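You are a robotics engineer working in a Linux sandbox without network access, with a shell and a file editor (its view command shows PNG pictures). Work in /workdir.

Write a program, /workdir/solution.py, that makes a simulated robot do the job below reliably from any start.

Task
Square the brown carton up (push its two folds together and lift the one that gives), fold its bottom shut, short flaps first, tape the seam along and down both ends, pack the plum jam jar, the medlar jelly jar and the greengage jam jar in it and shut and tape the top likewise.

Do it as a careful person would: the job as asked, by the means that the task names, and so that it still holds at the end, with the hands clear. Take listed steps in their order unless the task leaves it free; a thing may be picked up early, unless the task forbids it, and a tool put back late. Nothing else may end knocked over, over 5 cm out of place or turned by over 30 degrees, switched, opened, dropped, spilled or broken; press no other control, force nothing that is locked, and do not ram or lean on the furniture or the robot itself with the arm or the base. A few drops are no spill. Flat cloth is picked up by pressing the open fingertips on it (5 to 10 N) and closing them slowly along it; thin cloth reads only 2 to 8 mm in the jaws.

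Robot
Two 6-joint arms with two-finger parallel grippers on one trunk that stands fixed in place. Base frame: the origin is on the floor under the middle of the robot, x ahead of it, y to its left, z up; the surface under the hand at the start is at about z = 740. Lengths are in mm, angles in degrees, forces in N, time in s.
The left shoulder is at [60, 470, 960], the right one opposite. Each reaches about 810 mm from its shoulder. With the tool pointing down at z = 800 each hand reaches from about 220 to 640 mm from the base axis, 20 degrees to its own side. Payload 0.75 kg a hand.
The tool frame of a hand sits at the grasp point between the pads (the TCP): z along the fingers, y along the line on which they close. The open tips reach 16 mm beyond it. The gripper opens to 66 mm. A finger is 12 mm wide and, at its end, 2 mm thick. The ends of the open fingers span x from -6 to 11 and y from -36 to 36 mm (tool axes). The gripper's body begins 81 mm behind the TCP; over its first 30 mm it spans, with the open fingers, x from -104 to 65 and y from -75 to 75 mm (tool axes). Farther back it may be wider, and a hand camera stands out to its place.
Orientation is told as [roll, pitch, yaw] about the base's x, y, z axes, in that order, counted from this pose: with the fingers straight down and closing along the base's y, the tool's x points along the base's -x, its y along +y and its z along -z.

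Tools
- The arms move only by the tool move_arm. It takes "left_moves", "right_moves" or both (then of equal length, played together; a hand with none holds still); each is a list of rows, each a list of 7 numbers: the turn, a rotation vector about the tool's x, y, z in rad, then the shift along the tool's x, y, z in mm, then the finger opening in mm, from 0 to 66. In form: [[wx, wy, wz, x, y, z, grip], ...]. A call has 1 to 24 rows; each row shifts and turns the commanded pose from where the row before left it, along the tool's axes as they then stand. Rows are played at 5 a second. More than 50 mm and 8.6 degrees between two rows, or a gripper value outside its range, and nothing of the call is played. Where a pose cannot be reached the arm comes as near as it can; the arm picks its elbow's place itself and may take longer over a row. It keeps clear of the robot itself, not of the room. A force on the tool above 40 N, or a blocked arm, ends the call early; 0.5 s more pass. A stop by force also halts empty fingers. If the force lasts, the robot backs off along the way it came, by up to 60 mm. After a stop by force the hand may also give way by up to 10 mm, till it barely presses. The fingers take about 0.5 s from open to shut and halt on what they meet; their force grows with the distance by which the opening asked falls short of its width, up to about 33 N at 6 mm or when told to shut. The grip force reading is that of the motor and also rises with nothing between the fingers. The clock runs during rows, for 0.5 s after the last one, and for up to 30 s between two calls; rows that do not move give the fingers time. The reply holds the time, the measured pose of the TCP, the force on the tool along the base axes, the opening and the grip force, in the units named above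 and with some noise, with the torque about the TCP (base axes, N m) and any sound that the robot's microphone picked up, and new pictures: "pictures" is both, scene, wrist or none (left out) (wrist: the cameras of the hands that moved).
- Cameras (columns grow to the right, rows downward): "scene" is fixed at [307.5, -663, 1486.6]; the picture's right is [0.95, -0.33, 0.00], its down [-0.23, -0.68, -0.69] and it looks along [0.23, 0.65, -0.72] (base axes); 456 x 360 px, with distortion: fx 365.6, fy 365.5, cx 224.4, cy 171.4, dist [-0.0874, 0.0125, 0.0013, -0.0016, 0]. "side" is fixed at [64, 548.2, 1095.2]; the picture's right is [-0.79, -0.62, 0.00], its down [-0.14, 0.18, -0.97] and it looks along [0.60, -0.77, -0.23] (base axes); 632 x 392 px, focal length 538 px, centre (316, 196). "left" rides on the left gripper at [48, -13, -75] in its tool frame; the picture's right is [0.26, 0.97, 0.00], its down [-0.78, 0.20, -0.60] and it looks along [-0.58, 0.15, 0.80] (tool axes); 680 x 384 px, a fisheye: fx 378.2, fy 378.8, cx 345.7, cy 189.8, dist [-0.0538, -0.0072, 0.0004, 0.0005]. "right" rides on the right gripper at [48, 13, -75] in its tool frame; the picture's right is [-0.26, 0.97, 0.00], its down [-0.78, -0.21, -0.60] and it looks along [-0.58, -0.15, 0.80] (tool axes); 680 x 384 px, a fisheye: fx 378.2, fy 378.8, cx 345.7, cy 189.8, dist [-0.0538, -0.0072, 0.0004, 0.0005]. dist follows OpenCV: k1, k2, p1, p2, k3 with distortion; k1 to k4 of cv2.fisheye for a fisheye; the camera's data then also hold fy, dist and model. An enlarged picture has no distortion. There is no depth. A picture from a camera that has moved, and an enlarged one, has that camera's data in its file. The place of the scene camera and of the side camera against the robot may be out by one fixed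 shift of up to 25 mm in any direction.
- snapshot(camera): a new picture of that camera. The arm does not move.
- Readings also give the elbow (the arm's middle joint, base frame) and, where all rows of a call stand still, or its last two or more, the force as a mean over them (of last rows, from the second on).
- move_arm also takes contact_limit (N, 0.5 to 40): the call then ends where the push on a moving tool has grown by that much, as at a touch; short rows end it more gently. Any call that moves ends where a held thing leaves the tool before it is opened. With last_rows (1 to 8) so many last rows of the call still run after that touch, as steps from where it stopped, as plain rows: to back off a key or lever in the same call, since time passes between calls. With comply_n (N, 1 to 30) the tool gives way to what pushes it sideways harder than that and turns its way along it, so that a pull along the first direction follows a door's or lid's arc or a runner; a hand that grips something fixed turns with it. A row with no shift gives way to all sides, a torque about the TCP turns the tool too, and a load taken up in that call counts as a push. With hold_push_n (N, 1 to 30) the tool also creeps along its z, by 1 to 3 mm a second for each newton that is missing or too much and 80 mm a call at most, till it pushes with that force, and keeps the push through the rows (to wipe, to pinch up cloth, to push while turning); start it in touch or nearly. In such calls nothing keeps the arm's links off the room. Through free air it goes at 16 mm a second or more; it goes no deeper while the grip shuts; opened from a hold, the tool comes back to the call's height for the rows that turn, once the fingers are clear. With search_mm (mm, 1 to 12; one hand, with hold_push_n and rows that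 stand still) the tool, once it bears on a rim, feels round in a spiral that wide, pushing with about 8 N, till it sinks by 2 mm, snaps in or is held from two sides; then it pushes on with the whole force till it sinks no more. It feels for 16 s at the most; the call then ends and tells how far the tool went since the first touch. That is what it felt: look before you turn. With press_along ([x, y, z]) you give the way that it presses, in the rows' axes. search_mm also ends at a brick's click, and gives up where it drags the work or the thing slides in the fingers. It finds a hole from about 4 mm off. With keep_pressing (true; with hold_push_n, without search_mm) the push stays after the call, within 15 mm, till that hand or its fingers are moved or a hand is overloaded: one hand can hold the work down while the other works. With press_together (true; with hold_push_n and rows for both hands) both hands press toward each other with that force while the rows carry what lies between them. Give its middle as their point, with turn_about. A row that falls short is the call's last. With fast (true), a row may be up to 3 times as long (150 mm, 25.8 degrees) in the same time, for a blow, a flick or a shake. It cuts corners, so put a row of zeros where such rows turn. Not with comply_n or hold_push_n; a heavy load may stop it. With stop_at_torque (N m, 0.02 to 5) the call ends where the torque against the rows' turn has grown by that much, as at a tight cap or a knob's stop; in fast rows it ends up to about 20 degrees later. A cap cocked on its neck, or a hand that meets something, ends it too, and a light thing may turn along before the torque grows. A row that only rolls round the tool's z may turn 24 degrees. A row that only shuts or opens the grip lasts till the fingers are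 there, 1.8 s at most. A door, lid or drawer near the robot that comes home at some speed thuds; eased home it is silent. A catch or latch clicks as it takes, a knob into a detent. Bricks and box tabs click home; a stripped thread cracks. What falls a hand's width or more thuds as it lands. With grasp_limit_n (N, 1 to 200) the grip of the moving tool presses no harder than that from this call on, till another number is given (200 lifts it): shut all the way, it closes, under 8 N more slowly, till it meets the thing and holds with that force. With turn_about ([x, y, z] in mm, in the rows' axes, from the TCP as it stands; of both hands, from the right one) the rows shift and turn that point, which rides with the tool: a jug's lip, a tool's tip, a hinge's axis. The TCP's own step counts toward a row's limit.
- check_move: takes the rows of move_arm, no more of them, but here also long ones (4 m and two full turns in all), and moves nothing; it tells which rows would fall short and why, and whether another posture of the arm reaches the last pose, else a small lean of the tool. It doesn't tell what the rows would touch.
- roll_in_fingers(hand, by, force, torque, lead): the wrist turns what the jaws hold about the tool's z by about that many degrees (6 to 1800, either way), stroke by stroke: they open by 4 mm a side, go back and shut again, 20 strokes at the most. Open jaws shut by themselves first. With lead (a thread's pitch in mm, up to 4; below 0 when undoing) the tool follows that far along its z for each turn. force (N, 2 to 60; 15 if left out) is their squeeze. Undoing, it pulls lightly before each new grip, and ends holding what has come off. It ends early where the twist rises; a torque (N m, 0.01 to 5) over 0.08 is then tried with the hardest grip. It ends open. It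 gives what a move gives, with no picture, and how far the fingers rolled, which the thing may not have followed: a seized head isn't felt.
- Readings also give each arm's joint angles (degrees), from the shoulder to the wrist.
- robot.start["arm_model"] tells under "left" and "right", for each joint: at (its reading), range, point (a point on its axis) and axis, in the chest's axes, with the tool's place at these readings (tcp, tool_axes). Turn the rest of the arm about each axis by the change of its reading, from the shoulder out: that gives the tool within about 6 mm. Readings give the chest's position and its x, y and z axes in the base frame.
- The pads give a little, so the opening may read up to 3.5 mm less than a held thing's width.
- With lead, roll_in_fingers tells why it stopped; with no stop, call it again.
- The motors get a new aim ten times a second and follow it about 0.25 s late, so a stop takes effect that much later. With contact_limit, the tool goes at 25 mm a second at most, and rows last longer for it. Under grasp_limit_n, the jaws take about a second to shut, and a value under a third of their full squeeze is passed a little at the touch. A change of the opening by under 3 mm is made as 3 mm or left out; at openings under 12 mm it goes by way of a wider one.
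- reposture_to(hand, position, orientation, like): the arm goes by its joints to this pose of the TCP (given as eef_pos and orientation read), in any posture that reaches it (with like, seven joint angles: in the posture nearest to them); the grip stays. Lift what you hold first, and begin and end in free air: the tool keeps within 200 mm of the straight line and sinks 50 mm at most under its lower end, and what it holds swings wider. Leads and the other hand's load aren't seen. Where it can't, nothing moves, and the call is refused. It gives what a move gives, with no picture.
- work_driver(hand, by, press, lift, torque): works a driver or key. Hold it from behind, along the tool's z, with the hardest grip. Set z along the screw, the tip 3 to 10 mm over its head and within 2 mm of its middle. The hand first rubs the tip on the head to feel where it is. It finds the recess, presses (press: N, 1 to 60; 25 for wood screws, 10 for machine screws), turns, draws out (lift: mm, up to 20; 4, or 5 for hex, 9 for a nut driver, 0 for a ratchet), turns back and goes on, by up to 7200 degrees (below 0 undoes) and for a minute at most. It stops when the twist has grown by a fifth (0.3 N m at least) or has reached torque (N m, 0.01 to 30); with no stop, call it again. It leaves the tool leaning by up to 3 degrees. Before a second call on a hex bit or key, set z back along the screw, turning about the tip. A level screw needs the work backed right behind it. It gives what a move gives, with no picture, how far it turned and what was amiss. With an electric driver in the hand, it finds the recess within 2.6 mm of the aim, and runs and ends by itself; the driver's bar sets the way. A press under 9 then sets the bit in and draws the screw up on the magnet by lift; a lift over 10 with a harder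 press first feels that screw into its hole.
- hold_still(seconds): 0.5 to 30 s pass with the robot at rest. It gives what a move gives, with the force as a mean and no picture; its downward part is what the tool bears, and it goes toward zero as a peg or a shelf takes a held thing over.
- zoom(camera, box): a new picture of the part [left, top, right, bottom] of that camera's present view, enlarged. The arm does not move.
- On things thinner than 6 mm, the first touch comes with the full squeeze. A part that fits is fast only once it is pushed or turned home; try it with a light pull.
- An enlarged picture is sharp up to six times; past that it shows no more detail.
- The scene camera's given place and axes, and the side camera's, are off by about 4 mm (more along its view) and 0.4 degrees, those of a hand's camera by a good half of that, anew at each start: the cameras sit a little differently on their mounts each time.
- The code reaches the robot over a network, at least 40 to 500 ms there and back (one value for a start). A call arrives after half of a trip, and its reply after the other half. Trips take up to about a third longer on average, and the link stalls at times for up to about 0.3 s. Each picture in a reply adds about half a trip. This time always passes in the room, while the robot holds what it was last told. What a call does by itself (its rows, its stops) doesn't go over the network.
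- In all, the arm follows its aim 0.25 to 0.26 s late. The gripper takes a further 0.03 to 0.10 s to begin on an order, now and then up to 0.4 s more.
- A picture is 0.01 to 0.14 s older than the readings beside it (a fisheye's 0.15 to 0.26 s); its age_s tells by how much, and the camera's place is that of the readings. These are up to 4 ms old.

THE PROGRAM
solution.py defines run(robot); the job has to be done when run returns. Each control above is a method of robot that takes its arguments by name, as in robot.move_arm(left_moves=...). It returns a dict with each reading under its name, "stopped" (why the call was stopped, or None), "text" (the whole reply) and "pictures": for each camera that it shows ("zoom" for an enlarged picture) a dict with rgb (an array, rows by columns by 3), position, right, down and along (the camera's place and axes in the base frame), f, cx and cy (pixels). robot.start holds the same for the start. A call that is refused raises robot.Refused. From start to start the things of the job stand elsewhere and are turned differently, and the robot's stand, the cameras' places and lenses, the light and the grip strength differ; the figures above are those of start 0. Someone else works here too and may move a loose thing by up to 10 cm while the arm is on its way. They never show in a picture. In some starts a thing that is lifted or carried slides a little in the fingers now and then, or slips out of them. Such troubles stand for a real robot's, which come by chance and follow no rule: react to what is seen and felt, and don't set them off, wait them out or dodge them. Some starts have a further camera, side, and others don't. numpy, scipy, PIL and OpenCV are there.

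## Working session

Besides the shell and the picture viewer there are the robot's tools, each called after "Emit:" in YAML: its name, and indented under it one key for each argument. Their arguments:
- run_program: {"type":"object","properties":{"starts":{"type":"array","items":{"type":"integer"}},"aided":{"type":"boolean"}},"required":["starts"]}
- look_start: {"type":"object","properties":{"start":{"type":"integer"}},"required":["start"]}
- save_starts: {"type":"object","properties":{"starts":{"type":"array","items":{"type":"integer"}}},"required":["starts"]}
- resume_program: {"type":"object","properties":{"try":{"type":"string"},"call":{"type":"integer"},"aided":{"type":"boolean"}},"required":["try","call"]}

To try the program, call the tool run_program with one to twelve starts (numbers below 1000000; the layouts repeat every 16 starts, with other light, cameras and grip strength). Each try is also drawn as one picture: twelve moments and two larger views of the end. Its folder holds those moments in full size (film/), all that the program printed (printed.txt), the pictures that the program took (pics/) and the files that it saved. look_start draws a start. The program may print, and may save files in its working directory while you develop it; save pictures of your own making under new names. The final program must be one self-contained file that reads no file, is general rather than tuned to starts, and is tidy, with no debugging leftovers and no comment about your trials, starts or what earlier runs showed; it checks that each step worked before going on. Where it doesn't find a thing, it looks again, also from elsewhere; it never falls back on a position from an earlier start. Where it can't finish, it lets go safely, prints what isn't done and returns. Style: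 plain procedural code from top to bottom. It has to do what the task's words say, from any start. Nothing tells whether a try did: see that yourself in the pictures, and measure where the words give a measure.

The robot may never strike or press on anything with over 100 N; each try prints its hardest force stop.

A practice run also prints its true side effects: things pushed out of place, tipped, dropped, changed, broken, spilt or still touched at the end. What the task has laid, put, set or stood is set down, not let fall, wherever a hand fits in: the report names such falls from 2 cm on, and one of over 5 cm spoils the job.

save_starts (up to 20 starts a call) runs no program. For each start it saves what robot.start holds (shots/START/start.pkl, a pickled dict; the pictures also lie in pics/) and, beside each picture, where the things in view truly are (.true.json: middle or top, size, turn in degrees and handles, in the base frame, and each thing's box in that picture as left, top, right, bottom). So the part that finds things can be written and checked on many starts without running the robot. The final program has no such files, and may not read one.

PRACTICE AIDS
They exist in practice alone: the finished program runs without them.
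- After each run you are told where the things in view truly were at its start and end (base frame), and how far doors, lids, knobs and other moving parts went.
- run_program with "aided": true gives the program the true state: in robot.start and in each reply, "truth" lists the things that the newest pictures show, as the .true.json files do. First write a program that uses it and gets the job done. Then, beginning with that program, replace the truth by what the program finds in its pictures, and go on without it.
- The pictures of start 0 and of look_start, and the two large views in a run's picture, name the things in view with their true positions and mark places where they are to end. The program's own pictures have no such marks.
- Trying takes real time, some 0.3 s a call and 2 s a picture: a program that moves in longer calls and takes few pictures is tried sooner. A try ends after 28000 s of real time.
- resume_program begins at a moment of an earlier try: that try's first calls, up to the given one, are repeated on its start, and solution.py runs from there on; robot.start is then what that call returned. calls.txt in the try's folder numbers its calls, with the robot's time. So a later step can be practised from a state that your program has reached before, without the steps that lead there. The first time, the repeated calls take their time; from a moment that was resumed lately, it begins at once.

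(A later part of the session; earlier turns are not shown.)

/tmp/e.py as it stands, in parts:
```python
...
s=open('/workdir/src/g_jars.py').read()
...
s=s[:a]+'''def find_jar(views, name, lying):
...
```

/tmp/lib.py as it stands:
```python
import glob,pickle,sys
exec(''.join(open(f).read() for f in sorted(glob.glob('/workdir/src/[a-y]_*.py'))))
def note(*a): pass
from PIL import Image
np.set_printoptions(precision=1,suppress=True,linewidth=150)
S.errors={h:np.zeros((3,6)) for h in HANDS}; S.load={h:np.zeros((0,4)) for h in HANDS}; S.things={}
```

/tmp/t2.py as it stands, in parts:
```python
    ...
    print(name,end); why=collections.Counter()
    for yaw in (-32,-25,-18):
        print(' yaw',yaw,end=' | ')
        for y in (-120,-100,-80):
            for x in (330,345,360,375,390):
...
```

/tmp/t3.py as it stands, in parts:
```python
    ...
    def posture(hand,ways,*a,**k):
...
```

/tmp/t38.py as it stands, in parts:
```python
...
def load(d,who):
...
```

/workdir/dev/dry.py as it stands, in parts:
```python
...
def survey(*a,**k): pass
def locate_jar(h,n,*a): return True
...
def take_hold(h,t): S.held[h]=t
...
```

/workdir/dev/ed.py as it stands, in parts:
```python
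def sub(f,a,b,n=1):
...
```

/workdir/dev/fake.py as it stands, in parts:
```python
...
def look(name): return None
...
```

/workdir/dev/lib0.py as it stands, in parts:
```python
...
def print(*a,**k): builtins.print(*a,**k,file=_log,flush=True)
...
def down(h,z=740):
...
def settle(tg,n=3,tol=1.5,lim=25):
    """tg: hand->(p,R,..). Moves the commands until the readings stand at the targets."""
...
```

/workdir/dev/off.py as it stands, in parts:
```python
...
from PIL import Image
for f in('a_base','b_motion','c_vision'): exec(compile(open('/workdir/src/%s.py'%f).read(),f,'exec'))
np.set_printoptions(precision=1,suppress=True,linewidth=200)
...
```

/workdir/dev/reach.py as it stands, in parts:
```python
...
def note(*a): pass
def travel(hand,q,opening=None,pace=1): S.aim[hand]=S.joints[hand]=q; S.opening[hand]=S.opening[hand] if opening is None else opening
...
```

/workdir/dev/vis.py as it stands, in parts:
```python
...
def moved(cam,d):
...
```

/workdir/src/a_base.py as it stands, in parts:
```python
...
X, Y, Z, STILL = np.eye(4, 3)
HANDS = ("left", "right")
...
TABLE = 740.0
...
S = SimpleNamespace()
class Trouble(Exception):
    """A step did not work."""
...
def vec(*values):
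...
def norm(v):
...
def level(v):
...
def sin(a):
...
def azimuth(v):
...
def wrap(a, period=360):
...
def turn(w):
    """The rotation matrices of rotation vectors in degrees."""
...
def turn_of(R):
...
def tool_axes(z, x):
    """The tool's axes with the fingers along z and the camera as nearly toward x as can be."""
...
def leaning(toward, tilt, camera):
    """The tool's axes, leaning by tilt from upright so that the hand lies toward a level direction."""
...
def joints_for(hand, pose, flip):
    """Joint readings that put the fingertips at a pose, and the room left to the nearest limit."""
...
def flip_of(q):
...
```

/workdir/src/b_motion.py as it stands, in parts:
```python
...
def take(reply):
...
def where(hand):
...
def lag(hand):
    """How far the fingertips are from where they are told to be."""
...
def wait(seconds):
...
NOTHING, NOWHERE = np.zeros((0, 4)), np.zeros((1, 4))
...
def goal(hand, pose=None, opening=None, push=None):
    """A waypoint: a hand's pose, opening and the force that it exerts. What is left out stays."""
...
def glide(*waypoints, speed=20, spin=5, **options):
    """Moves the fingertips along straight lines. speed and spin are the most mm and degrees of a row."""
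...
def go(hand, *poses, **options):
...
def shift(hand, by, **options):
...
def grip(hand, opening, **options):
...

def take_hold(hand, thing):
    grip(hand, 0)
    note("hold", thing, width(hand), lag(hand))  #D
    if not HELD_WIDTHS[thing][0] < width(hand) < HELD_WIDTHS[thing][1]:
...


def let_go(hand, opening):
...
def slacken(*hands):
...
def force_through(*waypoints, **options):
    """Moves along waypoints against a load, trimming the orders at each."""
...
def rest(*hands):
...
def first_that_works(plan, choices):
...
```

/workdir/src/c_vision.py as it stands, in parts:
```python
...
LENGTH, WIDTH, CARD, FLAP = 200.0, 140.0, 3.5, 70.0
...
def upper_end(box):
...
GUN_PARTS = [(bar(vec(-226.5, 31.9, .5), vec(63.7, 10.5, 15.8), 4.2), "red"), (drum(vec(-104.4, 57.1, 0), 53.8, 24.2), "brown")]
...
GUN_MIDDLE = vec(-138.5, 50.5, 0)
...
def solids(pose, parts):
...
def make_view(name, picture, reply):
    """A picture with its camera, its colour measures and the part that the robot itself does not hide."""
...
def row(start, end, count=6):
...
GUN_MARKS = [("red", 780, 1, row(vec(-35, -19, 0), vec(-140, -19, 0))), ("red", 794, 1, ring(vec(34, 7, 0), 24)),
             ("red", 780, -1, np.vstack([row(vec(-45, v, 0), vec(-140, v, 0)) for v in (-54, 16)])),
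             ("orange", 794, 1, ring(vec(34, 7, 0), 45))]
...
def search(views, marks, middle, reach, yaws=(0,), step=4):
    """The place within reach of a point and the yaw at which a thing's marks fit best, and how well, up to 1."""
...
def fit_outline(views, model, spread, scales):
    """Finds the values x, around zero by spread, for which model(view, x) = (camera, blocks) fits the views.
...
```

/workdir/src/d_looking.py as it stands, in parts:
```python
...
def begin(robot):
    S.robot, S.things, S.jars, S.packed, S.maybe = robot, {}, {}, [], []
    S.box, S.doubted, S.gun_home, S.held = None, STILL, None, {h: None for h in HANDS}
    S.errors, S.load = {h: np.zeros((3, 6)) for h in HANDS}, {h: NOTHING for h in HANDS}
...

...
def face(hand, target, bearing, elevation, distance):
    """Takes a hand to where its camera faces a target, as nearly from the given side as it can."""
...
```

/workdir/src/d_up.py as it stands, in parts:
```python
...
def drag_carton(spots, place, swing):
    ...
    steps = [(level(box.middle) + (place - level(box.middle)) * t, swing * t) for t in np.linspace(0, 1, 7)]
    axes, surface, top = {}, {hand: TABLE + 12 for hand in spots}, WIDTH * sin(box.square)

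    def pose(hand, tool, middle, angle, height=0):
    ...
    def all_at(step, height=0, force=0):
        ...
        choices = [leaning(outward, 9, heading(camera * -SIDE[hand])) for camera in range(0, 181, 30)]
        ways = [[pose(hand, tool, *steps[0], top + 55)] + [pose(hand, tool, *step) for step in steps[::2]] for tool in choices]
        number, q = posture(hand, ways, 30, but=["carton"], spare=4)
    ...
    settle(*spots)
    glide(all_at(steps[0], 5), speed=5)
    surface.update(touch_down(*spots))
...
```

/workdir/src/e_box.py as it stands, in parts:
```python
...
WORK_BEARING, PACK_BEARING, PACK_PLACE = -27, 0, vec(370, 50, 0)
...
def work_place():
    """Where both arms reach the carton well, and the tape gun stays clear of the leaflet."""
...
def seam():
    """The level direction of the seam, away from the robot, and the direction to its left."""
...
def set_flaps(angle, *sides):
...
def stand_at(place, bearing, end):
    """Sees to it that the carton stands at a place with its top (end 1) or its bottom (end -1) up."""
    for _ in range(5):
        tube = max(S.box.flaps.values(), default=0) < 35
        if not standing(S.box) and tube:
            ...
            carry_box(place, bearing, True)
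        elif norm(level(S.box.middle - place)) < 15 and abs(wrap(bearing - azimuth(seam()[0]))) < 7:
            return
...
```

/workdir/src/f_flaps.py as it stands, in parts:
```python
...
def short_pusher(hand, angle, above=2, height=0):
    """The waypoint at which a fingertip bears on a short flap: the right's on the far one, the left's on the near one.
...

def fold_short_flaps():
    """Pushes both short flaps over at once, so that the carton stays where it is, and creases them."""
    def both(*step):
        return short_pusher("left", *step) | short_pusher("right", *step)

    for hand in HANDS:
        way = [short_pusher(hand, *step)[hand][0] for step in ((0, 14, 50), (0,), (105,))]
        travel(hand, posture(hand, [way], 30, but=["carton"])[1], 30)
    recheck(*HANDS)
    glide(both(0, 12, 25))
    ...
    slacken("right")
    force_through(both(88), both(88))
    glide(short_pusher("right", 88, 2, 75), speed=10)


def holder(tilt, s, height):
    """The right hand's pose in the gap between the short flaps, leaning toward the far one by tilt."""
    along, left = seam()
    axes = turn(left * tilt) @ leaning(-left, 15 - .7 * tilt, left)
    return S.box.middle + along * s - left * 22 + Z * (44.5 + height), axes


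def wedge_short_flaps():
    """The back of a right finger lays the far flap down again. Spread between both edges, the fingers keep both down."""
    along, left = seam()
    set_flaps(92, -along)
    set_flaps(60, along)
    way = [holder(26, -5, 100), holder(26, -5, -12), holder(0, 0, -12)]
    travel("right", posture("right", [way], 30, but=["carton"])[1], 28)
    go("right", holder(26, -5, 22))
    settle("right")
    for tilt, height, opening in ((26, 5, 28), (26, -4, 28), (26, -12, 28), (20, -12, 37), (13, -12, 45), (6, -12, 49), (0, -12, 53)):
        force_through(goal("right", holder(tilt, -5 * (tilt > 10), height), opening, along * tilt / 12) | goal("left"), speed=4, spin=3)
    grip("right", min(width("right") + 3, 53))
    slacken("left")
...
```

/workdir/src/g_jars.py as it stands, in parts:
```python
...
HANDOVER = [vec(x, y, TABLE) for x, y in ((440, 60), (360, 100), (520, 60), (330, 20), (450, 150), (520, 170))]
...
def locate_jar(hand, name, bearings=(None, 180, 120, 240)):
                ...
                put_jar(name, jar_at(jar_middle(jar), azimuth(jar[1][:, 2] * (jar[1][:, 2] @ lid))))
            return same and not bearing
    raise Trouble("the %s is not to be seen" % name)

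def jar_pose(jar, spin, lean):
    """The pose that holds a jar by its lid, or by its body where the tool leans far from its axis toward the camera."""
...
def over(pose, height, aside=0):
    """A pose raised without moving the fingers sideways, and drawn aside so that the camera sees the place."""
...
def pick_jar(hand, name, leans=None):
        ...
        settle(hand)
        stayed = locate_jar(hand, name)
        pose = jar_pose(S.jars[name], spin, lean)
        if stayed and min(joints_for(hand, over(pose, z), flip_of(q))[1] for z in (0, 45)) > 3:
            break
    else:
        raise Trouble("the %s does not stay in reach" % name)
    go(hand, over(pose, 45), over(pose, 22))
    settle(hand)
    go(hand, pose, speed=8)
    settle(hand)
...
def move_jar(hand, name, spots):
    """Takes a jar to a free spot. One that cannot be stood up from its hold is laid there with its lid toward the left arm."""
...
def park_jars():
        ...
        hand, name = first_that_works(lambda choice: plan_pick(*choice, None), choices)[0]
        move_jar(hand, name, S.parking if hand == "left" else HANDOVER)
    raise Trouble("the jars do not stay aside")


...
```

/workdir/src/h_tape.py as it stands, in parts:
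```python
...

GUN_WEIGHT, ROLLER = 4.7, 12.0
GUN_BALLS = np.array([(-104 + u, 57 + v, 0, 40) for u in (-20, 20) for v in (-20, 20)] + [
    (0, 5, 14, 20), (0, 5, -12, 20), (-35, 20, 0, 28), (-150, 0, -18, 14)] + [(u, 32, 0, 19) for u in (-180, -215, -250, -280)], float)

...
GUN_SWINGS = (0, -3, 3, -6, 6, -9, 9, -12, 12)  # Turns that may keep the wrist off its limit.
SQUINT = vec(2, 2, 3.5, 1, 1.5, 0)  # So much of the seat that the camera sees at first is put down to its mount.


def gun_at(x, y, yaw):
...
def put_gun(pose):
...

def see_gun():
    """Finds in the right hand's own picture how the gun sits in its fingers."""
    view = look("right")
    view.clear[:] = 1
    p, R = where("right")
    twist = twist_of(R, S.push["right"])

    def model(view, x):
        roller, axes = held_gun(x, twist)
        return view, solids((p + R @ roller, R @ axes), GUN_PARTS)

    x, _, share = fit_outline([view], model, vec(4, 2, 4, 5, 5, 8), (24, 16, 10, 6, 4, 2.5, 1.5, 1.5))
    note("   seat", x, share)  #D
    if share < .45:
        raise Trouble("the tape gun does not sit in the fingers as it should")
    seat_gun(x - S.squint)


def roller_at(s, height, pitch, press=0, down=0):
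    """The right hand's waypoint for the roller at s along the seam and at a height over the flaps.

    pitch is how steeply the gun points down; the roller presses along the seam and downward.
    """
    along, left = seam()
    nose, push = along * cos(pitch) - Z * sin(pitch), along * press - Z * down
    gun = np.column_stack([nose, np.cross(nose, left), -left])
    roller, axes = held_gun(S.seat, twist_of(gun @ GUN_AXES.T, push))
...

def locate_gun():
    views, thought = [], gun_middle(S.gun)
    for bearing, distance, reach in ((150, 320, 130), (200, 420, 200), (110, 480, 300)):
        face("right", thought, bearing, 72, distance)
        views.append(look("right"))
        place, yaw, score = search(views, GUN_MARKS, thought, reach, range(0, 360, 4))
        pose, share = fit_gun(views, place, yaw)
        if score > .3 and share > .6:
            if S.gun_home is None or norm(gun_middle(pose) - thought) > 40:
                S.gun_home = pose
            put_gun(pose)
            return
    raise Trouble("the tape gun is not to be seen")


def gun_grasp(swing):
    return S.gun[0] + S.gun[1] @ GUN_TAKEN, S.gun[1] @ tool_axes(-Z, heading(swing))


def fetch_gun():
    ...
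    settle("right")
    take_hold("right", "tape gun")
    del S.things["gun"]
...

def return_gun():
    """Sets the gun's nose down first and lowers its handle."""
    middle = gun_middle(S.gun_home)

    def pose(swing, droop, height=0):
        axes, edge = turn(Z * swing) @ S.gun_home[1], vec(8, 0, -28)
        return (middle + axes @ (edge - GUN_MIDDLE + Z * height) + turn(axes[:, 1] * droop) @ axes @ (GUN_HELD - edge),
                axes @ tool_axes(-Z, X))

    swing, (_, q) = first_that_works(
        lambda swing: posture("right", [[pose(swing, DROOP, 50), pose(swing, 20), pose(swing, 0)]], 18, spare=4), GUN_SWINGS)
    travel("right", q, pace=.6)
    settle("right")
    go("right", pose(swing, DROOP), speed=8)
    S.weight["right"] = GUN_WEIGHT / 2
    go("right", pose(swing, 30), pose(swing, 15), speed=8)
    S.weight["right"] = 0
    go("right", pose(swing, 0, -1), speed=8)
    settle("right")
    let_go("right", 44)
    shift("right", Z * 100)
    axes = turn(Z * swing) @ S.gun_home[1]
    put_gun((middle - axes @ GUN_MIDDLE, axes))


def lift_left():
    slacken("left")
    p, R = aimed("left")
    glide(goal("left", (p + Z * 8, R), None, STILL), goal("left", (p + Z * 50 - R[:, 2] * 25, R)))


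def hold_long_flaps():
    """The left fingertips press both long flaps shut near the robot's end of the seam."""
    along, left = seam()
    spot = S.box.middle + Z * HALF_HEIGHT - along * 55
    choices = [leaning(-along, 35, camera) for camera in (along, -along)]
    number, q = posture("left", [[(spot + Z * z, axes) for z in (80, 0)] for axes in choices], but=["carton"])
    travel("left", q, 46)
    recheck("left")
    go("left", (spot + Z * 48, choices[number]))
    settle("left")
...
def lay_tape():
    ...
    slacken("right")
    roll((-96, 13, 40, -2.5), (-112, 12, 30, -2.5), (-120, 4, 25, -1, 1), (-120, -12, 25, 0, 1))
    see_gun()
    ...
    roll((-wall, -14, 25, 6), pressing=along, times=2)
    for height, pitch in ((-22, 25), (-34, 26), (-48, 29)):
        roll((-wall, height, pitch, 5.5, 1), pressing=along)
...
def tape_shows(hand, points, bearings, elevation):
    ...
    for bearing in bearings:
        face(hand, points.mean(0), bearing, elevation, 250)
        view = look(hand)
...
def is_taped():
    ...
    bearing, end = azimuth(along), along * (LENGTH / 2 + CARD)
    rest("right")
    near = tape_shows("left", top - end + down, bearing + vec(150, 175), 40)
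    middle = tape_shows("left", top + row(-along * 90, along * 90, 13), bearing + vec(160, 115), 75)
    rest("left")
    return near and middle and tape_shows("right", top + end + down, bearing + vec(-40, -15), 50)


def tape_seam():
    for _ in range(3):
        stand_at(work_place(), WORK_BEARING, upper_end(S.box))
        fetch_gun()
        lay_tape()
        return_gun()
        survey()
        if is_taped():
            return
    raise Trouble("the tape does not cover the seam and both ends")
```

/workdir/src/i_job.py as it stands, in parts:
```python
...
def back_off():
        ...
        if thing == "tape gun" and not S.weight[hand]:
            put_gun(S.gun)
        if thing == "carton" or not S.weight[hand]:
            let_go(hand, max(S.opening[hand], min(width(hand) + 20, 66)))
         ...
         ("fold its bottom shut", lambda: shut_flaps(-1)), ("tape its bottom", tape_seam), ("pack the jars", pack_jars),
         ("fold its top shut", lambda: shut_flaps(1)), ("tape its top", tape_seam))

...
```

View /workdir/v/a.png

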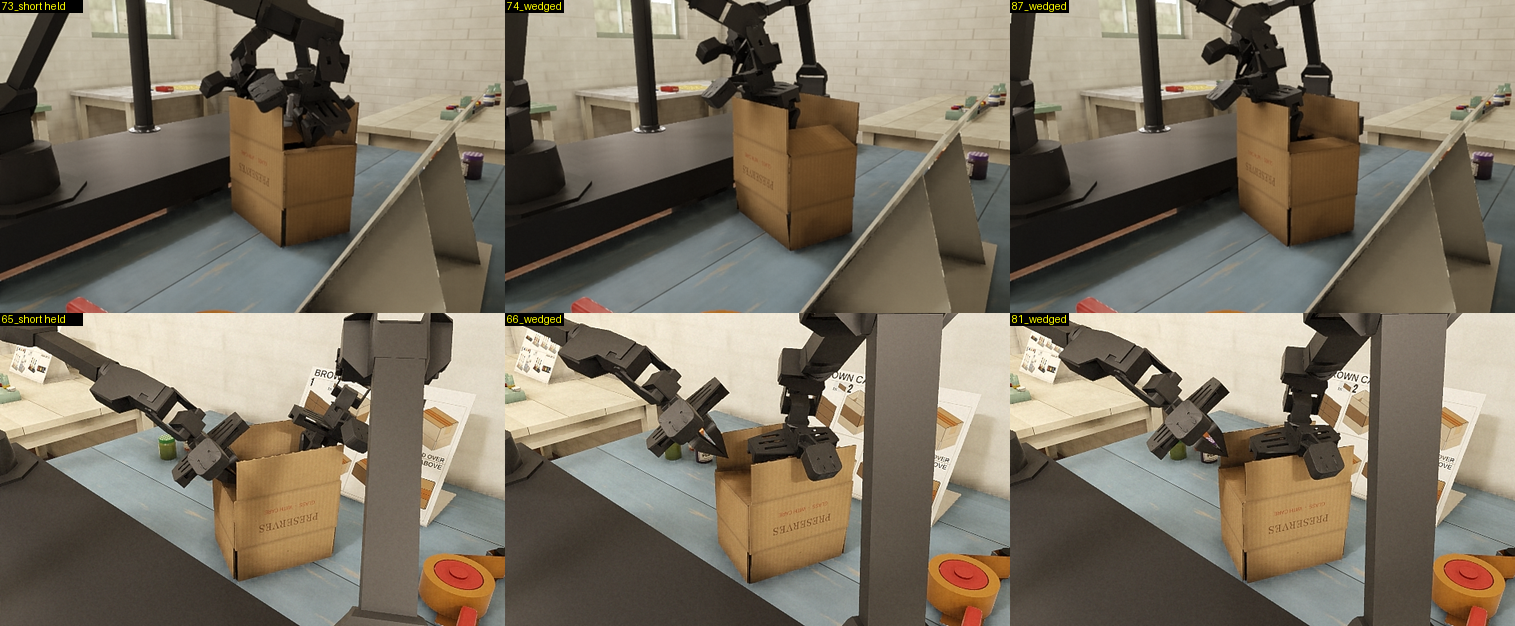

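```bash
cd /workdir; grep -n "tape gun has slipped" runs/070_start6/log.txt; grep -B14 "slipped out of the fingers t 2500" runs/070_start6/log.txt | cut -c1-150; echo; for d in 065_start2 062_start4; do echo $d; grep -E "^\(-1[12]|seat|TRUE" runs/$d/log.txt | head -24 | cut -c1-120; done; echo 9; sed -n '/CK 6/,$p' runs/070_start9/log.txt |  grep -E "^\(-1[12]|seat|TRUE" | head -22 | cut -c1-120
```

```text
248:TROUBLE tape_seam the tape gun has slipped out of the fingers t 1623.4
440:TROUBLE tape_seam the tape gun has slipped out of the fingers t 2500.1
(-116 -22 25 5.5 1) lag (24 19 -5)
   TRUE roller (-84 12 0) e 20 axis (-0.8 2) model err (0 -4 -6) box (5 0 -7) 0.93
   seat (0.9 -0.6 2.4 2.6 -3.3 -9.9) 0.87
(-116 -34 26 5.5 1) lag (24 20 -4)
   TRUE roller (-77 15 1) e 16.9 axis (0.58 6) model err (-6 -17 -8) box (5 0 -7) 0.93
   seat (0.77 -1.9 3.8 3.4 -1.7 -15.6) 0.88
(-116 -48 29 5.5 1) lag (26 23 -5)
   TRUE roller (-69 17 13) e 16.1 axis (1.1 13.9) model err (-4 -18 -20) box (5 0 -7) 0.93
   seat (1.9 -1.2 1.7 0.78 2.3 -23) 0.87
(-123 -48 70 3) lag (31 47 3)
STOP stopped in row 7 (right hand): the arm was blocked; the commanded pose is now the measured one
(-150 30 60) lag (0 0 0)
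posture right -53 0 (-5.4 26 74 2.5 77 -171)
STOP stopped in row 7 (right hand): the held thing left the tool; the commanded pose is now the measured one
TROUBLE tape_seam the tape gun has slipped out of the fingers t 2500.1

065_start2
   seat (-1.5 -3.3 -1.2 0.1 0.04 0.34) 0.89
   seat (-1.9 -1.5 -2.2 -0.92 0.39 0.03) 0.84
   seat (0.34 -1.6 -0.88 -1.1 0.89 -4.1) 0.77
   seat (-1.1 -4.2 1.8 0.96 3.3 2.2) 0.84
(-120 -12 25 0 1) lag (-2 -1 -0)
   seat (-0.42 -2.6 -0.18 0.06 2.2 -1.4) 0.86
(-116 -12 25 5) lag (3 -0 0)
   seat (-0.8 -1.4 -1.1 -1.4 3.6 -1.6) 0.8
(-116 -14 25 6) lag (0 0 1)
(-116 -30 26 5 1) lag (6 3 0)
(-116 -48 32 4 1) lag (7 -3 1)
(-123 -48 70 3) lag (1 4 1)
   seat (-1.5 -3.3 -0.92 0.01 -1.1 0.25) 0.89
   seat (-1.6 -2 -0.8 -0.17 -0.86 0.13) 0.85
   seat (0.87 -1.6 -0.21 -1.7 1.1 -5.7) 0.88
   seat (-1.1 -4.5 3.6 1.1 3.3 2.3) 0.83
(-120 -12 25 0 1) lag (-2 -1 1)
   seat (-0.18 -2.4 0.82 0.35 4 -1.2) 0.89
(-116 -12 25 5) lag (4 -1 -0)
   seat (0.15 -2.5 -0.29 1.1 5.9 -0.14) 0.86
(-116 -14 25 6) lag (2 -2 1)
(-116 -30 26 5 1) lag (8 3 -0)
(-116 -48 32 4 1) lag (9 -4 1)
(-123 -48 70 3) lag (4 1 4)
062_start4
   seat (-1.2 -2.8 -2.2 0.41 -0.01 0.42) 0.89
   seat (0.09 -1.6 -2.1 0.56 -0.12 0.02) 0.89
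   TRUE roller (124 -42 -4) e 90 axis (-0.04 -1) model err (1 -2 6) box (-1 -0 -3) -0.31
   TRUE roller (117 -43 9) e 90 axis (1.4 2) model err (-1 -1 -6) box (-1 -0 -3) -0.31
   TRUE roller (116 -26 5) e 91 axis (-3.1 2) model err (2 -2 -2) box (-1 -0 -3) -0.33
   TRUE roller (116 -5 5) e 91 axis (2.3 0.99) model err (-2 -0 -4) box (-1 -0 -3) -0.33
   TRUE roller (85 14 -1) e 91 axis (1.1 -0) model err (-4 1 0) box (-1 -0 -3) -0.31
   TRUE roller (81 15 1) e 90 axis (2.3 -0.01) model err (-7 1 -1) box (-1 -0 -3) -0.31
   seat (2.8 -0.88 -2 -1.2 1.4 -4.8) 0.86
   TRUE roller (4 15 -2) e 91 axis (-3.6 0.01) model err (4 -3 6) box (-1 -0 -3) -0.31
   TRUE roller (-60 15 4) e 70 axis (-4.1 0) model err (15 0 -3) box (-1 -0 -3) -0.31
   seat (1 -2.8 -0.54 0.51 4.2 2.9) 0.88
   TRUE roller (-79 14 2) e 47 axis (1.4 0) model err (2 -1 5) box (-1 -0 -3) -0.31
(-120 -12 25 0 1) lag (-2 -2 2)
   TRUE roller (-120 -10 2) e 24 axis (2.4 1) model err (-1 -5 3) box (-1 -0 -3) -0.31
   seat (1.5 -1.4 -2.9 -0.46 3.1 -0.01) 0.9
(-116 -12 25 5) lag (-2 0 -1)
   TRUE roller (-120 -15 3) e 26 axis (-2.5 -3) model err (6 5 -3) box (-1 -0 -3) -0.31
   seat (1.2 -0.12 -3.1 0.99 5.5 2.8) 0.85
(-116 -14 25 6) lag (-2 -0 1)
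   TRUE roller (-118 -14 -0) e 25 axis (0.87 -1) model err (6 5 -1) box (-1 -0 -3) -0.31
(-116 -30 25 5 1) lag (3 4 -2)
   TRUE roller (-118 -31 7) e 27 axis (-3.7 -2) model err (10 10 -8) box (-1 -0 -3) -0.31
(-116 -48 25 5 1) lag (3 2 -0)
9
   seat (-2.9 -1.5 -0.08 0.7 8.9 0.23) 0.91
   seat (-0.17 -1.8 -2 -0.99 1 0.29) 0.87
   seat (2.2 -1.8 -0.4 -1.8 2.3 -3.9) 0.89
   seat (0.47 -2.5 -1.6 -0.89 4.1 3.5) 0.82
(-120 -12 25 0 1) lag (-5 -1 2)
   seat (1.5 -2.6 1.8 0.27 3.8 -0.72) 0.88
(-116 -12 25 5) lag (-1 -1 -0)
   TRUE roller (-119 -5 12) e 22 axis (-2.7 2) model err (3 -6 -15) box (-4 0 2) 0.25
   seat (1.4 -0.63 0.32 -0.32 3.4 -2.9) 0.88
(-116 -14 25 6) lag (-3 -1 1)
   TRUE roller (-118 -6 10) e 22 axis (-2.6 1) model err (4 -4 -13) box (-4 0 2) 0.23
(-116 -22 25 5.5 1) lag (2 4 1)
   TRUE roller (-119 -15 16) e 24 axis (-6.1 0) model err (8 0 -18) box (-4 0 2) 0.26
   seat (1.7 -0.4 0.6 -0.52 5.5 -1) 0.88
(-116 -34 26 5.5 1) lag (-2 -3 1)
   TRUE roller (-118 -27 8) e 24 axis (-2.5 0) model err (3 -6 -11) box (-4 0 2) 0.23
   seat (1.6 -0.21 0.22 -0.04 4.1 -1.3) 0.86
(-116 -48 29 5.5 1) lag (-3 -2 -0)
   TRUE roller (-118 -40 10) e 26 axis (-3.3 1) model err (4 -5 -16) box (-3 0 2) 0.15
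   seat (1.8 -0.54 0.3 0.17 5 -1.5) 0.85
(-123 -48 70 3) lag (-3 2 -1)
   seat (-3.8 -1.4 1.1 0.19 7.9 0.1) 0.9
```

```bash
cd /workdir; cat > /tmp/t4.py <<'EOF'
exec(open('/workdir/dev/lib.py').read())
for f in ('098','099','102'):
    name,pic,reply,tr,err,box,who=pickle.load(open('/workdir/runs/070_start23/v%s.pkl'%f,'rb'))
    S.errors=err; take(reply); view=make_view(name,pic,reply); view.clear[:]=1
    p,R=where('right'); res=[]
    for d0 in (-15,0,15,30):
      for dx,dz in ((0,0),(-6,12),(-12,12),(0,15),(-10,24),(-20,24)):
        g=vec(dx,0,dz,0,d0,0)
        def model(view,x):
            roller,axes=held_gun(x+g,np.eye(3)); return view,solids((p+R@roller,R@axes),GUN_PARTS)
        x,_,share=fit_outline([view],model,vec(4,2,4,5,5,8),(24,16,10,6,4,2.5,1.5,1.5)); res.append((round(share,2),g,x+g))
    res.sort(key=lambda r:-r[0])
    for r in res[:4]: print(f,*r)
    print([ (t['centre'],t['tilt'],t['handles']) for t in tr if 'gun' in t['name']],p)
EOF
python3 /tmp/t4.py
```

```text
098 1.0 [-10.   0.  24.   0.   0.   0.] [-22.4   0.4  27.5  -0.1  14.5  -0.2]
098 1.0 [-6.  0. 12.  0. 15.  0.] [-22.1   0.7  25.7  -0.5  14.6   0.1]
098 1.0 [-12.   0.  12.   0.  15.   0.] [-22.2   0.7  26.   -0.5  14.6   0. ]
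098 1.0 [-20.   0.  24.   0.  15.   0.] [-22.8   0.3  28.1  -0.2  15.1  -0.1]
[([467.0, -605.0, 916.0], 31, [[388.0, -625.0, 965.0]])] [ 436.2 -625.6  941.5]
099 0.95 [-20.   0.  24.   0.  15.   0.] [-23.6  -0.6  26.8  -0.2  12.4  -0.5]
099 0.94 [-10.   0.  24.   0.   0.   0.] [-23.2  -0.6  26.    0.1  11.6  -0.3]
099 0.94 [-20.   0.  24.   0.   0.   0.] [-23.5  -0.6  26.5   0.   11.9  -0.4]
099 0.83 [-10.   0.  24.   0.  15.   0.] [-23.   -0.5  26.9  -1.1  14.3  -0.1]
[([551.0, -158.0, 1048.0], 79, [[543.0, -134.0, 1140.0]])] [ 531.1 -158.6 1084.1]
102 0.97 [-20.   0.  24.   0.  15.   0.] [-18.1  -0.2  30.8   7.4  15.4  -8. ]
102 0.96 [-20.   0.  24.   0.   0.   0.] [-18.    0.   29.9   7.5  14.6  -8.1]
102 0.95 [-10.   0.  24.   0.   0.   0.] [-17.6   0.4  29.1   7.   14.6  -8.4]
102 0.95 [-10.   0.  24.   0.  15.   0.] [-17.6   0.4  29.8   6.7  15.5  -8.5]
[([510.0, -153.0, 1038.0], 76, [[494.0, -124.0, 1127.0]])] [ 487.1 -152.1 1078.3]
```

```bash
cd /workdir; python3 - <<'EOF'
import re,numpy as np
np.set_printoptions(precision=1,suppress=True)
for s in (9,17,20,6):
    L=open('runs/070_start%d/log.txt'%s).read().split('\n'); rows={}
    for a,b in zip(L,L[1:]):
        if 'TRUE' in b:
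            r=[float(x) for x in re.search(r'roller \((.*?)\)',b).group(1).split()]; e=[float(x) for x in re.search(r'err \((.*?)\)',b).group(1).split()]; bx=[float(x) for x in re.search(r'box \((.*?)\)',b).group(1).split()]
            if r[0]<-108: rows.setdefault(a.split(')')[0],[]).append(r+e+bx)
    for k,v in rows.items(): print(s,k,len(v),np.mean(v,0),np.std(v,0)[:3])
EOF
```

```text
9 (-116 -12 25 5 8 [-118.6   -6.     2.4    4.2   -4.5   -6.4   -1.9    1.     1.5] [0.7 4.  5.5]
9 (-116 -14 25 6 8 [-118.1  -11.6    3.1    7.5    0.4   -7.4   -1.8    1.     1.5] [0.6 4.  6.5]
9 (-116 -22 25 5.5 1 8 [-119.2  -24.8    9.8   12.2    6.5  -11.9   -1.8    1.     1.5] [0.7 5.4 6.3]
9 (-116 -34 26 5.5 1 8 [-118.8  -34.2    4.6    6.6   -1.9   -8.1   -1.6    1.     1.5] [0.7 3.2 6.6]
9 (-116 -48 29 5.5 1 8 [-118.6  -45.     1.8    5.6   -2.1   -6.    -1.5    1.     1.5] [1.  2.7 5.9]
17 (-116 -12 25 5 7 [-118.4   -6.7    3.7    2.3   -5.6   -5.1    1.4    1.     1.9] [0.9 1.4 6.2]
17 (-116 -14 25 6 6 [-118.7   -9.2    0.3    7.     0.2   -4.7    2.2    1.     2. ] [0.5 1.5 5.1]
17 (-116 -22 25 5.5 1 6 [-119.2  -22.8    7.7   11.3    5.5   -9.8    2.2    1.     2. ] [0.7 1.5 6.3]
17 (-116 -34 26 5.5 1 6 [-118.5  -33.5    0.5    6.    -2.    -4.2    2.2    1.     1.8] [0.5 1.4 6.5]
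17 (-116 -48 29 5.5 1 6 [-118.3  -43.5   -3.8    5.3   -1.7   -1.7    2.2    1.     1.8] [0.5 1.4 3.7]
20 (-116 -12 25 5 5 [-118.    -5.4    9.6    4.8   -5.2  -11.4    8.8    0.4   -1.4] [0.  2.3 4.8]
20 (-116 -14 25 6 6 [-115.5   -2.2    5.5    5.5   -4.8   -9.     9.     0.3   -1.3] [4.3 7.2 6. ]
20 (-116 -22 25 5.5 1 6 [-116.7  -11.5   12.5   10.    -0.2  -14.5    9.     0.3   -1.3] [ 4.7 13.8  9.1]
20 (-116 -34 26 5.5 1 6 [-115.7  -19.7    5.3    4.3   -7.7   -9.     9.2    0.3   -1.3] [ 4.7 19.9  5. ]
20 (-116 -48 29 5.5 1 5 [-117.   -33.6   10.8    6.    -7.6  -12.4    9.2    0.4   -1.4] [ 3.  22.4 12.2]
```

```bash
cd /workdir; python3 - <<'EOF'
exec(open('/workdir/dev/ed.py').read())
# ---- wedge
sub('f_flaps','''def fold_short_flaps():
    """Pushes both short flaps over at once, so that the carton stays where it is, and creases them."""
    def both(*step):
        return short_pusher("left", *step) | short_pusher("right", *step)

    for hand in HANDS:
        way = [short_pusher(hand, *step)[hand][0] for step in ((0, 14, 50), (0,), (105,))]
        travel(hand, posture(hand, [way], 30, but=["carton"])[1], 30)
''','''def holder(tilt, s, height):
    """The right hand's pose in the gap between the short flaps, leaning toward the far one by tilt."""
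    along, left = seam()
    axes = turn(left * tilt) @ leaning(-left, 15 - .7 * tilt, left)
    return S.box.middle + along * s - left * 22 + Z * (44.5 + height), axes


def fold_short_flaps():
    """Pushes both short flaps over at once, so that the carton stays where it is, and creases them."""
    def both(*step):
        return short_pusher("left", *step) | short_pusher("right", *step)

    for hand in HANDS:
        way = [short_pusher(hand, *step)[hand][0] for step in ((0, 14, 50), (0,), (105,))]
        travel(hand, posture(hand, [way + [holder(26, 0, -12), holder(0, 0, -12)] * (hand == "right")], 30, but=["carton"])[1], 30)
''')
s=open('src/f_flaps.py').read()
a=s.index('    force_through(both(88), both(88))'); b=s.index('    grip("right", min(width')
s=s[:a]+'''    force_through(both(88), both(88))


def wedge_short_flaps():
    """The right fingertips slide off the far flap's edge and sink. Spread between both edges, the fingers keep both flaps down."""
    along, left = seam()
    for tilt, s, height, opening in ((26, 32, 4, 0), (26, 17, -7, 0), (26, 3, -12, 0), (26, -5, -12, 28),
                                     (20, -5, -12, 37), (13, -5, -12, 45), (6, 0, -12, 49), (0, 0, -12, 53)):
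        force_through(goal("right", holder(tilt, s, height), opening, along * tilt / 12 * (opening > 0)) | goal("left"), speed=4, spin=3)
    if S.reply["right_ft_force"][2] > 17:
        raise Trouble("a short flap jams")
'''+s[b:]
open('src/f_flaps.py','w').write(s)
# ---- stand_at tolerance, drag
sub('e_box','''norm(level(S.box.middle - place)) < 15 and abs(wrap(bearing - azimuth(seam()[0]))) < 7:''','''max(norm(level(S.box.middle - place)), 2 * abs(wrap(bearing - azimuth(seam()[0])))) < 15 - 3 * min(S.tries, 2) + 2 * k:''')
sub('e_box','''    for _ in range(5):
        tube''','''    for k in range(6):
        tube''')
sub('d_up','''    axes, surface, top = {}, {hand: TABLE + 12 for hand in spots}, WIDTH * sin(box.square)
''','''    flattened = WIDTH * sin(box.square) * (box.square < 60)
    axes, surface = {}, {hand: TABLE + 10 + WIDTH * sin(box.square) - flattened for hand in spots}
''')
sub('d_up','top + 55','flattened + 55',2)
sub('d_up','top + 8','flattened + 10')
sub('d_up','glide(all_at(steps[0], 5), speed=5)','glide(all_at(steps[0], 6), speed=5)')
# ---- jars
sub('g_jars','''            return same and not bearing
''','''            return same
''')
sub('g_jars','''        stayed = locate_jar(hand, name)
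        pose = jar_pose(S.jars[name], spin, lean)
        if stayed and min(joints_for(hand, over(pose, z), flip_of(q))[1] for z in (0, 45)) > 3:
            break
    else:
        raise Trouble("the %s does not stay in reach" % name)
''','''        stayed = locate_jar(hand, name)
        pose = jar_pose(S.jars[name], spin, lean)
        if stayed and min(joints_for(hand, over(pose, z), flip_of(q))[1] for z in (0, 45)) > 3:
            break
    else:
        raise Trouble("the %s does not stay in reach" % name)
    if norm(S.aim[hand] - q) > 1:
        travel(hand, q, 66)
''')
sub('g_jars','''        move_jar(hand, name, S.parking if hand == "left" else HANDOVER)
''','''        move_jar(hand, name, S.parking if hand == "left" else HANDOVER)
        rest("right")
''')
EOF
cat > /tmp/new_tape.py <<'EOF'
exec(open('/workdir/dev/ed.py').read())
sub('h_tape','''SQUINT = vec(2, 2, 3.5, 1, 1.5, 0)  # So much of the seat that the camera sees at first is put down to its mount.
''','''SQUINT = vec(1, 2, 2, 1, 0, 0)  # So much of the seat that the camera sees at first is put down to its mount.
ODD_SEATS = [vec(-4 - .6 * slide, 0, 2 + slide, 0, rise, 0) for slide in (0, 12, 24) for rise in (5, 20, 35)]
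''')
s=open('src/h_tape.py').read()
def between_(a,b,new):
    global s
    i=s.index(a); j=s.index(b,i); s=s[:i]+new+s[j:]
between_('def see_gun():','def roller_at(','''def see_gun():
    """Finds in the right hand's own picture how the gun sits in its fingers."""
    view = look("right")
    view.clear[:] = 1
    p, R = where("right")
    twist = twist_of(R, S.push["right"])

    def fit(seat):
        def model(view, x):
            roller, axes = held_gun(seat + x, twist)
            return view, solids((p + R @ roller, R @ axes), GUN_PARTS)

        x, _, share = fit_outline([view], model, vec(4, 2, 4, 5, 5, 8), (24, 16, 10, 6, 4, 2.5, 1.5, 1.5))
        return seat + x, share

    seat, share = fit(np.zeros(6))
    if share < .8:
        seat, share = max((seat, share + .08), *map(fit, ODD_SEATS), key=lambda found: found[1])
    note("   seat", seat, share, S.reply["right_grip_force"])  #D
    if share > .6:
        seat_gun(seat - S.squint)
    if share <= .6 or abs(GUN_AXES[:, 2] @ S.seat[:3]) > 16:
        raise Trouble("the tape gun does not sit in the fingers as it should")


''')
between_('def locate_gun():','def gun_grasp(','''def locate_gun():
    """Finds the gun where it was left, or else farther and farther round about."""
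    views, thought = [], gun_middle(S.gun)
    for target, bearing, distance, reach in ((thought, 150, 320, 130), (thought, 200, 420, 200), (thought, 110, 480, 300),
                                             (vec(450, -450, TABLE), 200, 480, 400), (vec(500, -200, TABLE), -90, 480, 400)):
        face("right", target, bearing, 72, distance)
        views.append(look("right"))
        place, yaw, score = search(views, GUN_MARKS, target, reach, range(0, 360, 4))
        pose, share = fit_gun(views, place, yaw)
        if score > .3 and share > .6:
            if S.gun_home is None or norm(gun_middle(pose) - thought) > 40 and not S.gun_astray:
                S.gun_home = pose
            put_gun(pose)
            return
    raise Trouble("the tape gun is not to be seen")


''')
between_('    take_hold("right", "tape gun")','def return_gun(','''    take_hold("right", "tape gun", grasp_limit_n=GUN_EASE)
    del S.things["gun"]
    S.gun_astray, S.squint = True, np.zeros(6)
    S.weight["right"], S.load["right"] = GUN_WEIGHT / 2, NOWHERE
    go("right", moved(pose, Z * 200), speed=8)
    seat_gun(S.squint)
    grip("right", 0, grasp_limit_n=FULL_GRIP)
    see_gun()
    if S.seat[4] > 5:
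        grip("right", 0, grasp_limit_n=GUN_EASE * .7)
        wait(1)
        grip("right", 0, grasp_limit_n=FULL_GRIP)
        see_gun()
    S.squint = np.clip(S.seat, -SQUINT, SQUINT)
    seat_gun(S.seat - S.squint)


''')
between_('def return_gun(','def lift_left(','''def return_gun():
    """Sets the gun's nose down first and lowers its handle."""
    middle, (roller, axes) = gun_middle(S.gun_home), held_gun(S.seat * vec(1, 0, 1, 0, 1, 0), np.eye(3))
    held, hanging = -roller @ axes, DROOP - S.seat[4]

    def pose(swing, droop, height=0):
        axes, edge = turn(Z * swing) @ S.gun_home[1], vec(8, 0, -28)
        return (middle + axes @ (edge - GUN_MIDDLE + Z * height) + turn(axes[:, 1] * droop) @ axes @ (held - edge),
                axes @ tool_axes(-Z, X))

    swing, (_, q) = first_that_works(
        lambda swing: posture("right", [[pose(swing, hanging, 50), pose(swing, 20), pose(swing, 0)]], 18, spare=4), GUN_SWINGS)
    travel("right", q, pace=.6)
    settle("right")
    go("right", pose(swing, hanging), speed=8)
    S.weight["right"] = GUN_WEIGHT / 2
    go("right", pose(swing, hanging * 2 / 3), pose(swing, hanging / 3), speed=8)
    S.weight["right"] = 0
    go("right", pose(swing, 0, -1), speed=8)
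    settle("right")
    let_go("right", 44)
    shift("right", Z * 100)
    axes = turn(Z * swing) @ S.gun_home[1]
    put_gun((middle - axes @ GUN_MIDDLE, axes))
    S.gun_astray = False


def stow_gun():
    """Sees to it that the gun lies where it was found."""
    for _ in range(3):
        astray = S.gun_astray
        S.gun_astray = True
        locate_gun()
        if norm(gun_middle(S.gun) - gun_middle(S.gun_home)) < 30 and norm(turn_of(S.gun[1] @ S.gun_home[1].T)) < 20:
            return
        fetch_gun()
        return_gun()
    raise Trouble("the tape gun does not lie in its place")


'''.replace("        astray = S.gun_astray\n",""))
between_('    roll((-96, 13, 40, -2.5)','    for height, pitch in','''    roll((-96, 13, 40, -2.5), (-112, 12, 30, -2.5))
    for height in (-20, -27, -34):
        roll((-120, 4, 25, -1, 1), (-120, height, 25, 0, 1))
        see_gun()
        roll((-wall, height, 25, 5), pressing=along, times=2)
        if lag("right") @ along < 12:
            break
        slacken("right")
        roll((-100, 14, 25), (-122, 14, 25))
    else:
        raise Trouble("the roller does not stay on the near wall")
    see_gun()
    roll((-wall, -17, 25, 6), pressing=along, times=2)
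''')
s=s.replace('((-22, 25), (-34, 26), (-48, 29))','((-25, 25), (-36, 26), (-48, 29))')
s=s.replace('GUN_WEIGHT, ROLLER = 4.7, 12.0\n','GUN_WEIGHT, ROLLER = 4.7, 12.0\nGUN_EASE, FULL_GRIP = 17, 200  # An easy grip lets the gun droop all the way.\n')
s=s.replace('face(hand, points.mean(0), bearing','face(hand, points[~taped].mean(0), bearing')
s=s.replace('bearing + vec(160, 115), 75','bearing + vec(160, 115, 90), 75')
i=s.index('def tape_seam():'); s=s[:i]+'''def tape_seam():
    along, left = seam()
    if not (S.tries and is_taped()):
        stand_at(work_place(), WORK_BEARING, upper_end(S.box))
        fetch_gun()
        lay_tape()
        return_gun()
        survey()
        if not is_taped():
            raise Trouble("the tape does not cover the seam and both ends")
    set_flaps(90, along, -along, left, -left)
'''
s=s.replace('''    rest("right")
    near = tape_shows("left", top - end + down, bearing + vec(150, 175), 40)
    middle = tape_shows("left", top + row(-along * 90, along * 90, 13), bearing + vec(160, 115, 90), 75)
    rest("left")
    return near and middle and tape_shows(''','''    rest("right")
    so_far = (tape_shows("left", top - end + down, bearing + vec(150, 175), 40)
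              and tape_shows("left", top + row(-along * 90, along * 90, 13), bearing + vec(160, 115, 90), 75))
    rest("left")
    return so_far and tape_shows(''')
open('src/h_tape.py','w').write(s)
sub('b_motion','''def take_hold(hand, thing):
    grip(hand, 0)
''','''def take_hold(hand, thing, **options):
    grip(hand, 0, **options)
''')
sub('d_looking','S.box, S.doubted, S.gun_home, S.held = None, STILL, None, {h: None for h in HANDS}','S.box, S.doubted, S.held = None, STILL, {h: None for h in HANDS}\n    S.gun_home, S.gun_astray = None, False')
sub('i_job','''            put_gun(S.gun)
''','''            put_gun(gun_at(*where(hand)[0][:2], azimuth(S.gun[1][:, 0])))
''')
sub('i_job','("tape its top", tape_seam))','("tape its top", tape_seam), ("put the tape gun back", stow_gun))')
EOF
python3 /tmp/new_tape.py; sed -i 's/for yaw in (-32,-25,-18)/for yaw in (-34,-27,-20)/; s/(-120,-100,-80)/(-123,-108,-93)/' /tmp/t2.py; python3 /tmp/t2.py | tail -20; cat dev/dry.py dev/fake.py dev/zf.py | head -120
```

```text
flaps -1
 yaw -34 | 2 5 5 0 0 | 0 3 5 5 0 | 0 1 3 5 5 | 
 yaw -27 | 5 5 5 5 5 | 5 5 5 5 0 | 5 5 5 5 0 | 
 yaw -20 | 5 5 5 0 0 | 5 5 5 0 0 | 5 5 0 0 0 | 
Counter({'': 144, 'right:flaps/fold_short_flaps': 66, 'left:flaps/fold_long_flaps': 15})
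flaps 1
 yaw -34 | 4 5 5 1 0 | 1 4 5 5 0 | 0 1 4 5 5 | 
 yaw -27 | 5 5 5 5 5 | 5 5 5 5 5 | 5 5 5 5 5 | 
 yaw -20 | 5 5 5 5 5 | 5 5 5 5 4 | 5 5 5 5 0 | 
Counter({'': 189, 'right:flaps/fold_short_flaps': 22, 'left:flaps/fold_long_flaps': 14})
tape -1
 yaw -34 | 5 5 5 5 5 | 5 5 5 5 5 | 5 5 5 5 5 | 
 yaw -27 | 5 5 5 5 5 | 5 5 5 5 5 | 5 5 5 5 5 | 
 yaw -20 | 5 5 5 5 5 | 5 5 5 5 5 | 5 5 5 5 5 | 
Counter({'': 225})
tape 1
 yaw -34 | 5 5 5 5 5 | 5 5 5 5 5 | 5 5 5 5 5 | 
 yaw -27 | 5 5 5 5 5 | 5 5 5 5 5 | 5 5 5 5 5 | 
 yaw -20 | 5 5 5 5 5 | 5 5 5 5 5 | 5 5 5 5 5 | 
Counter({'': 225})
"""python3 dev/dry.py RUNDIR : dry run of dev/zf.py after find_things on the saved views of a 063 run"""
import sys,os,pickle,subprocess
subprocess.run('python3 dev/mk.py yt,zf',shell=True,cwd='/workdir')
src=open('/workdir/dev/fake.py').read(); d=sys.argv[1]
raw=pickle.load(open('/workdir/runs/%s/raw.pkl'%d,'rb')); pickle.dump((0,raw[0][2]) and ({},raw[0][2]),open('/tmp/ck0.pkl','wb')); sys.argv[1]='/tmp/ck0.pkl'
exec(src[:src.index("run(Fake())")])
_ex=experiment
def overview(b): return [make_view(*x[:3]) for x in raw[:4]]
def calibration_views(t,c): return [make_view(*x[:3]) for x in raw[4:]]
def survey(*a,**k): pass
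def locate_jar(h,n,*a): return True
def recheck(*h): pass
def look_for_packed_jars(): pass
def fit_gun(v,p,y): return S.gun,1
def locate_gun(): S.gun_home=S.gun_home or S.gun
def touch_down0(): pass
def take_hold(h,t): S.held[h]=t
def width(h): return 50
def touch_down(*hs): return {h:aimed(h)[0][2]-2 for h in hs}
def tape_shows(h,p,b,e): [face(h,p.mean(0),x,e,250) for x in b]; return True
def experiment():
    global sight_flat_carton
    find_things(); sight_flat_carton=lambda n:0; _ex()
run(Fake()); print(open('log.txt').read())
"""dry run of the dev solution.py from the checkpoint last built in: kinematics only"""
import sys,os,pickle
src=open('/workdir/solution.py').read(); os.makedirs('/tmp/fk',exist_ok=True); os.chdir('/tmp/fk')
exec(compile(src,'solution.py','exec')); D.fake=True
r0=pickle.load(open(sys.argv[1] if len(sys.argv)>1 else '/tmp/ck.pkl','rb')); r0=r0[0]['reply'] if 'reply' in r0[0] else r0[1]
class Fake:
    Refused=KeyboardInterrupt
    def __init__(s): s.n=0; s.first=True; s.start=r0
    def reply(s):
        r=dict(r0,text='',stopped=None,pictures={})
        for h in HANDS:
            p,R=links(h,S.aim[h])[:2]; r[h+'_eef_pos']=p; r[h+'_orientation']=Rotation.from_matrix(R@TOOL_DOWN).as_euler('xyz',degrees=True); r[h+'_joint angles']=np.insert(S.aim[h],2,0); r[h+'_gripper_width']=S.opening[h]
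        return r
    def move_arm(s,**k): return s.reply()
    snapshot=zoom=hold_still=move_arm
    def reposture_to(s,hand,like,**k): S.aim[hand]=np.delete(like,2); return s.reply()
_play=play
def play(track,**o):
    w={}
    for st in track:
        q={h:st[h][:2] if h in st else (S.aim[h],S.opening[h]) for h in HANDS}; B={h:arm_balls(h,*q[h]) for h in HANDS}; g={'arms':ball_gap(*B.values())-6}
        for h in st:
            b=B[h][18:40]; g[h[0]+' fixed']=block_gap(b,FIXED)-6
            for n,bl in S.things.items(): g[h[0]+' '+n]=block_gap(b,bl)-2
        for k,v in g.items(): w[k]=min(w.get(k,0),round(float(v)))
    w={k:v for k,v in w.items() if v<0}
    if w:
        f=sys._getframe(1)
        while f.f_code.co_name in('glide','shift','grip','settle','travel','go','force_through'): f=f.f_back
        note('HIT',w,src.split('\n')[f.f_lineno-1].strip()[:60])
    return _play(track,**o)
def look(name): return None
def fit_carton(views,box,*a,**k): return box,1
if 'fake_hooks' in globals(): fake_hooks()
run(Fake()); print(open('log.txt').read())
def experiment():
    for w,s in STEPS[1:]:
        if w=='stand it bottom up': upend(); S.box.middle+=vec(20,30,0)
        if w=='tape its bottom': S.box.middle+=vec(-10,-25,0)
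        s()
```

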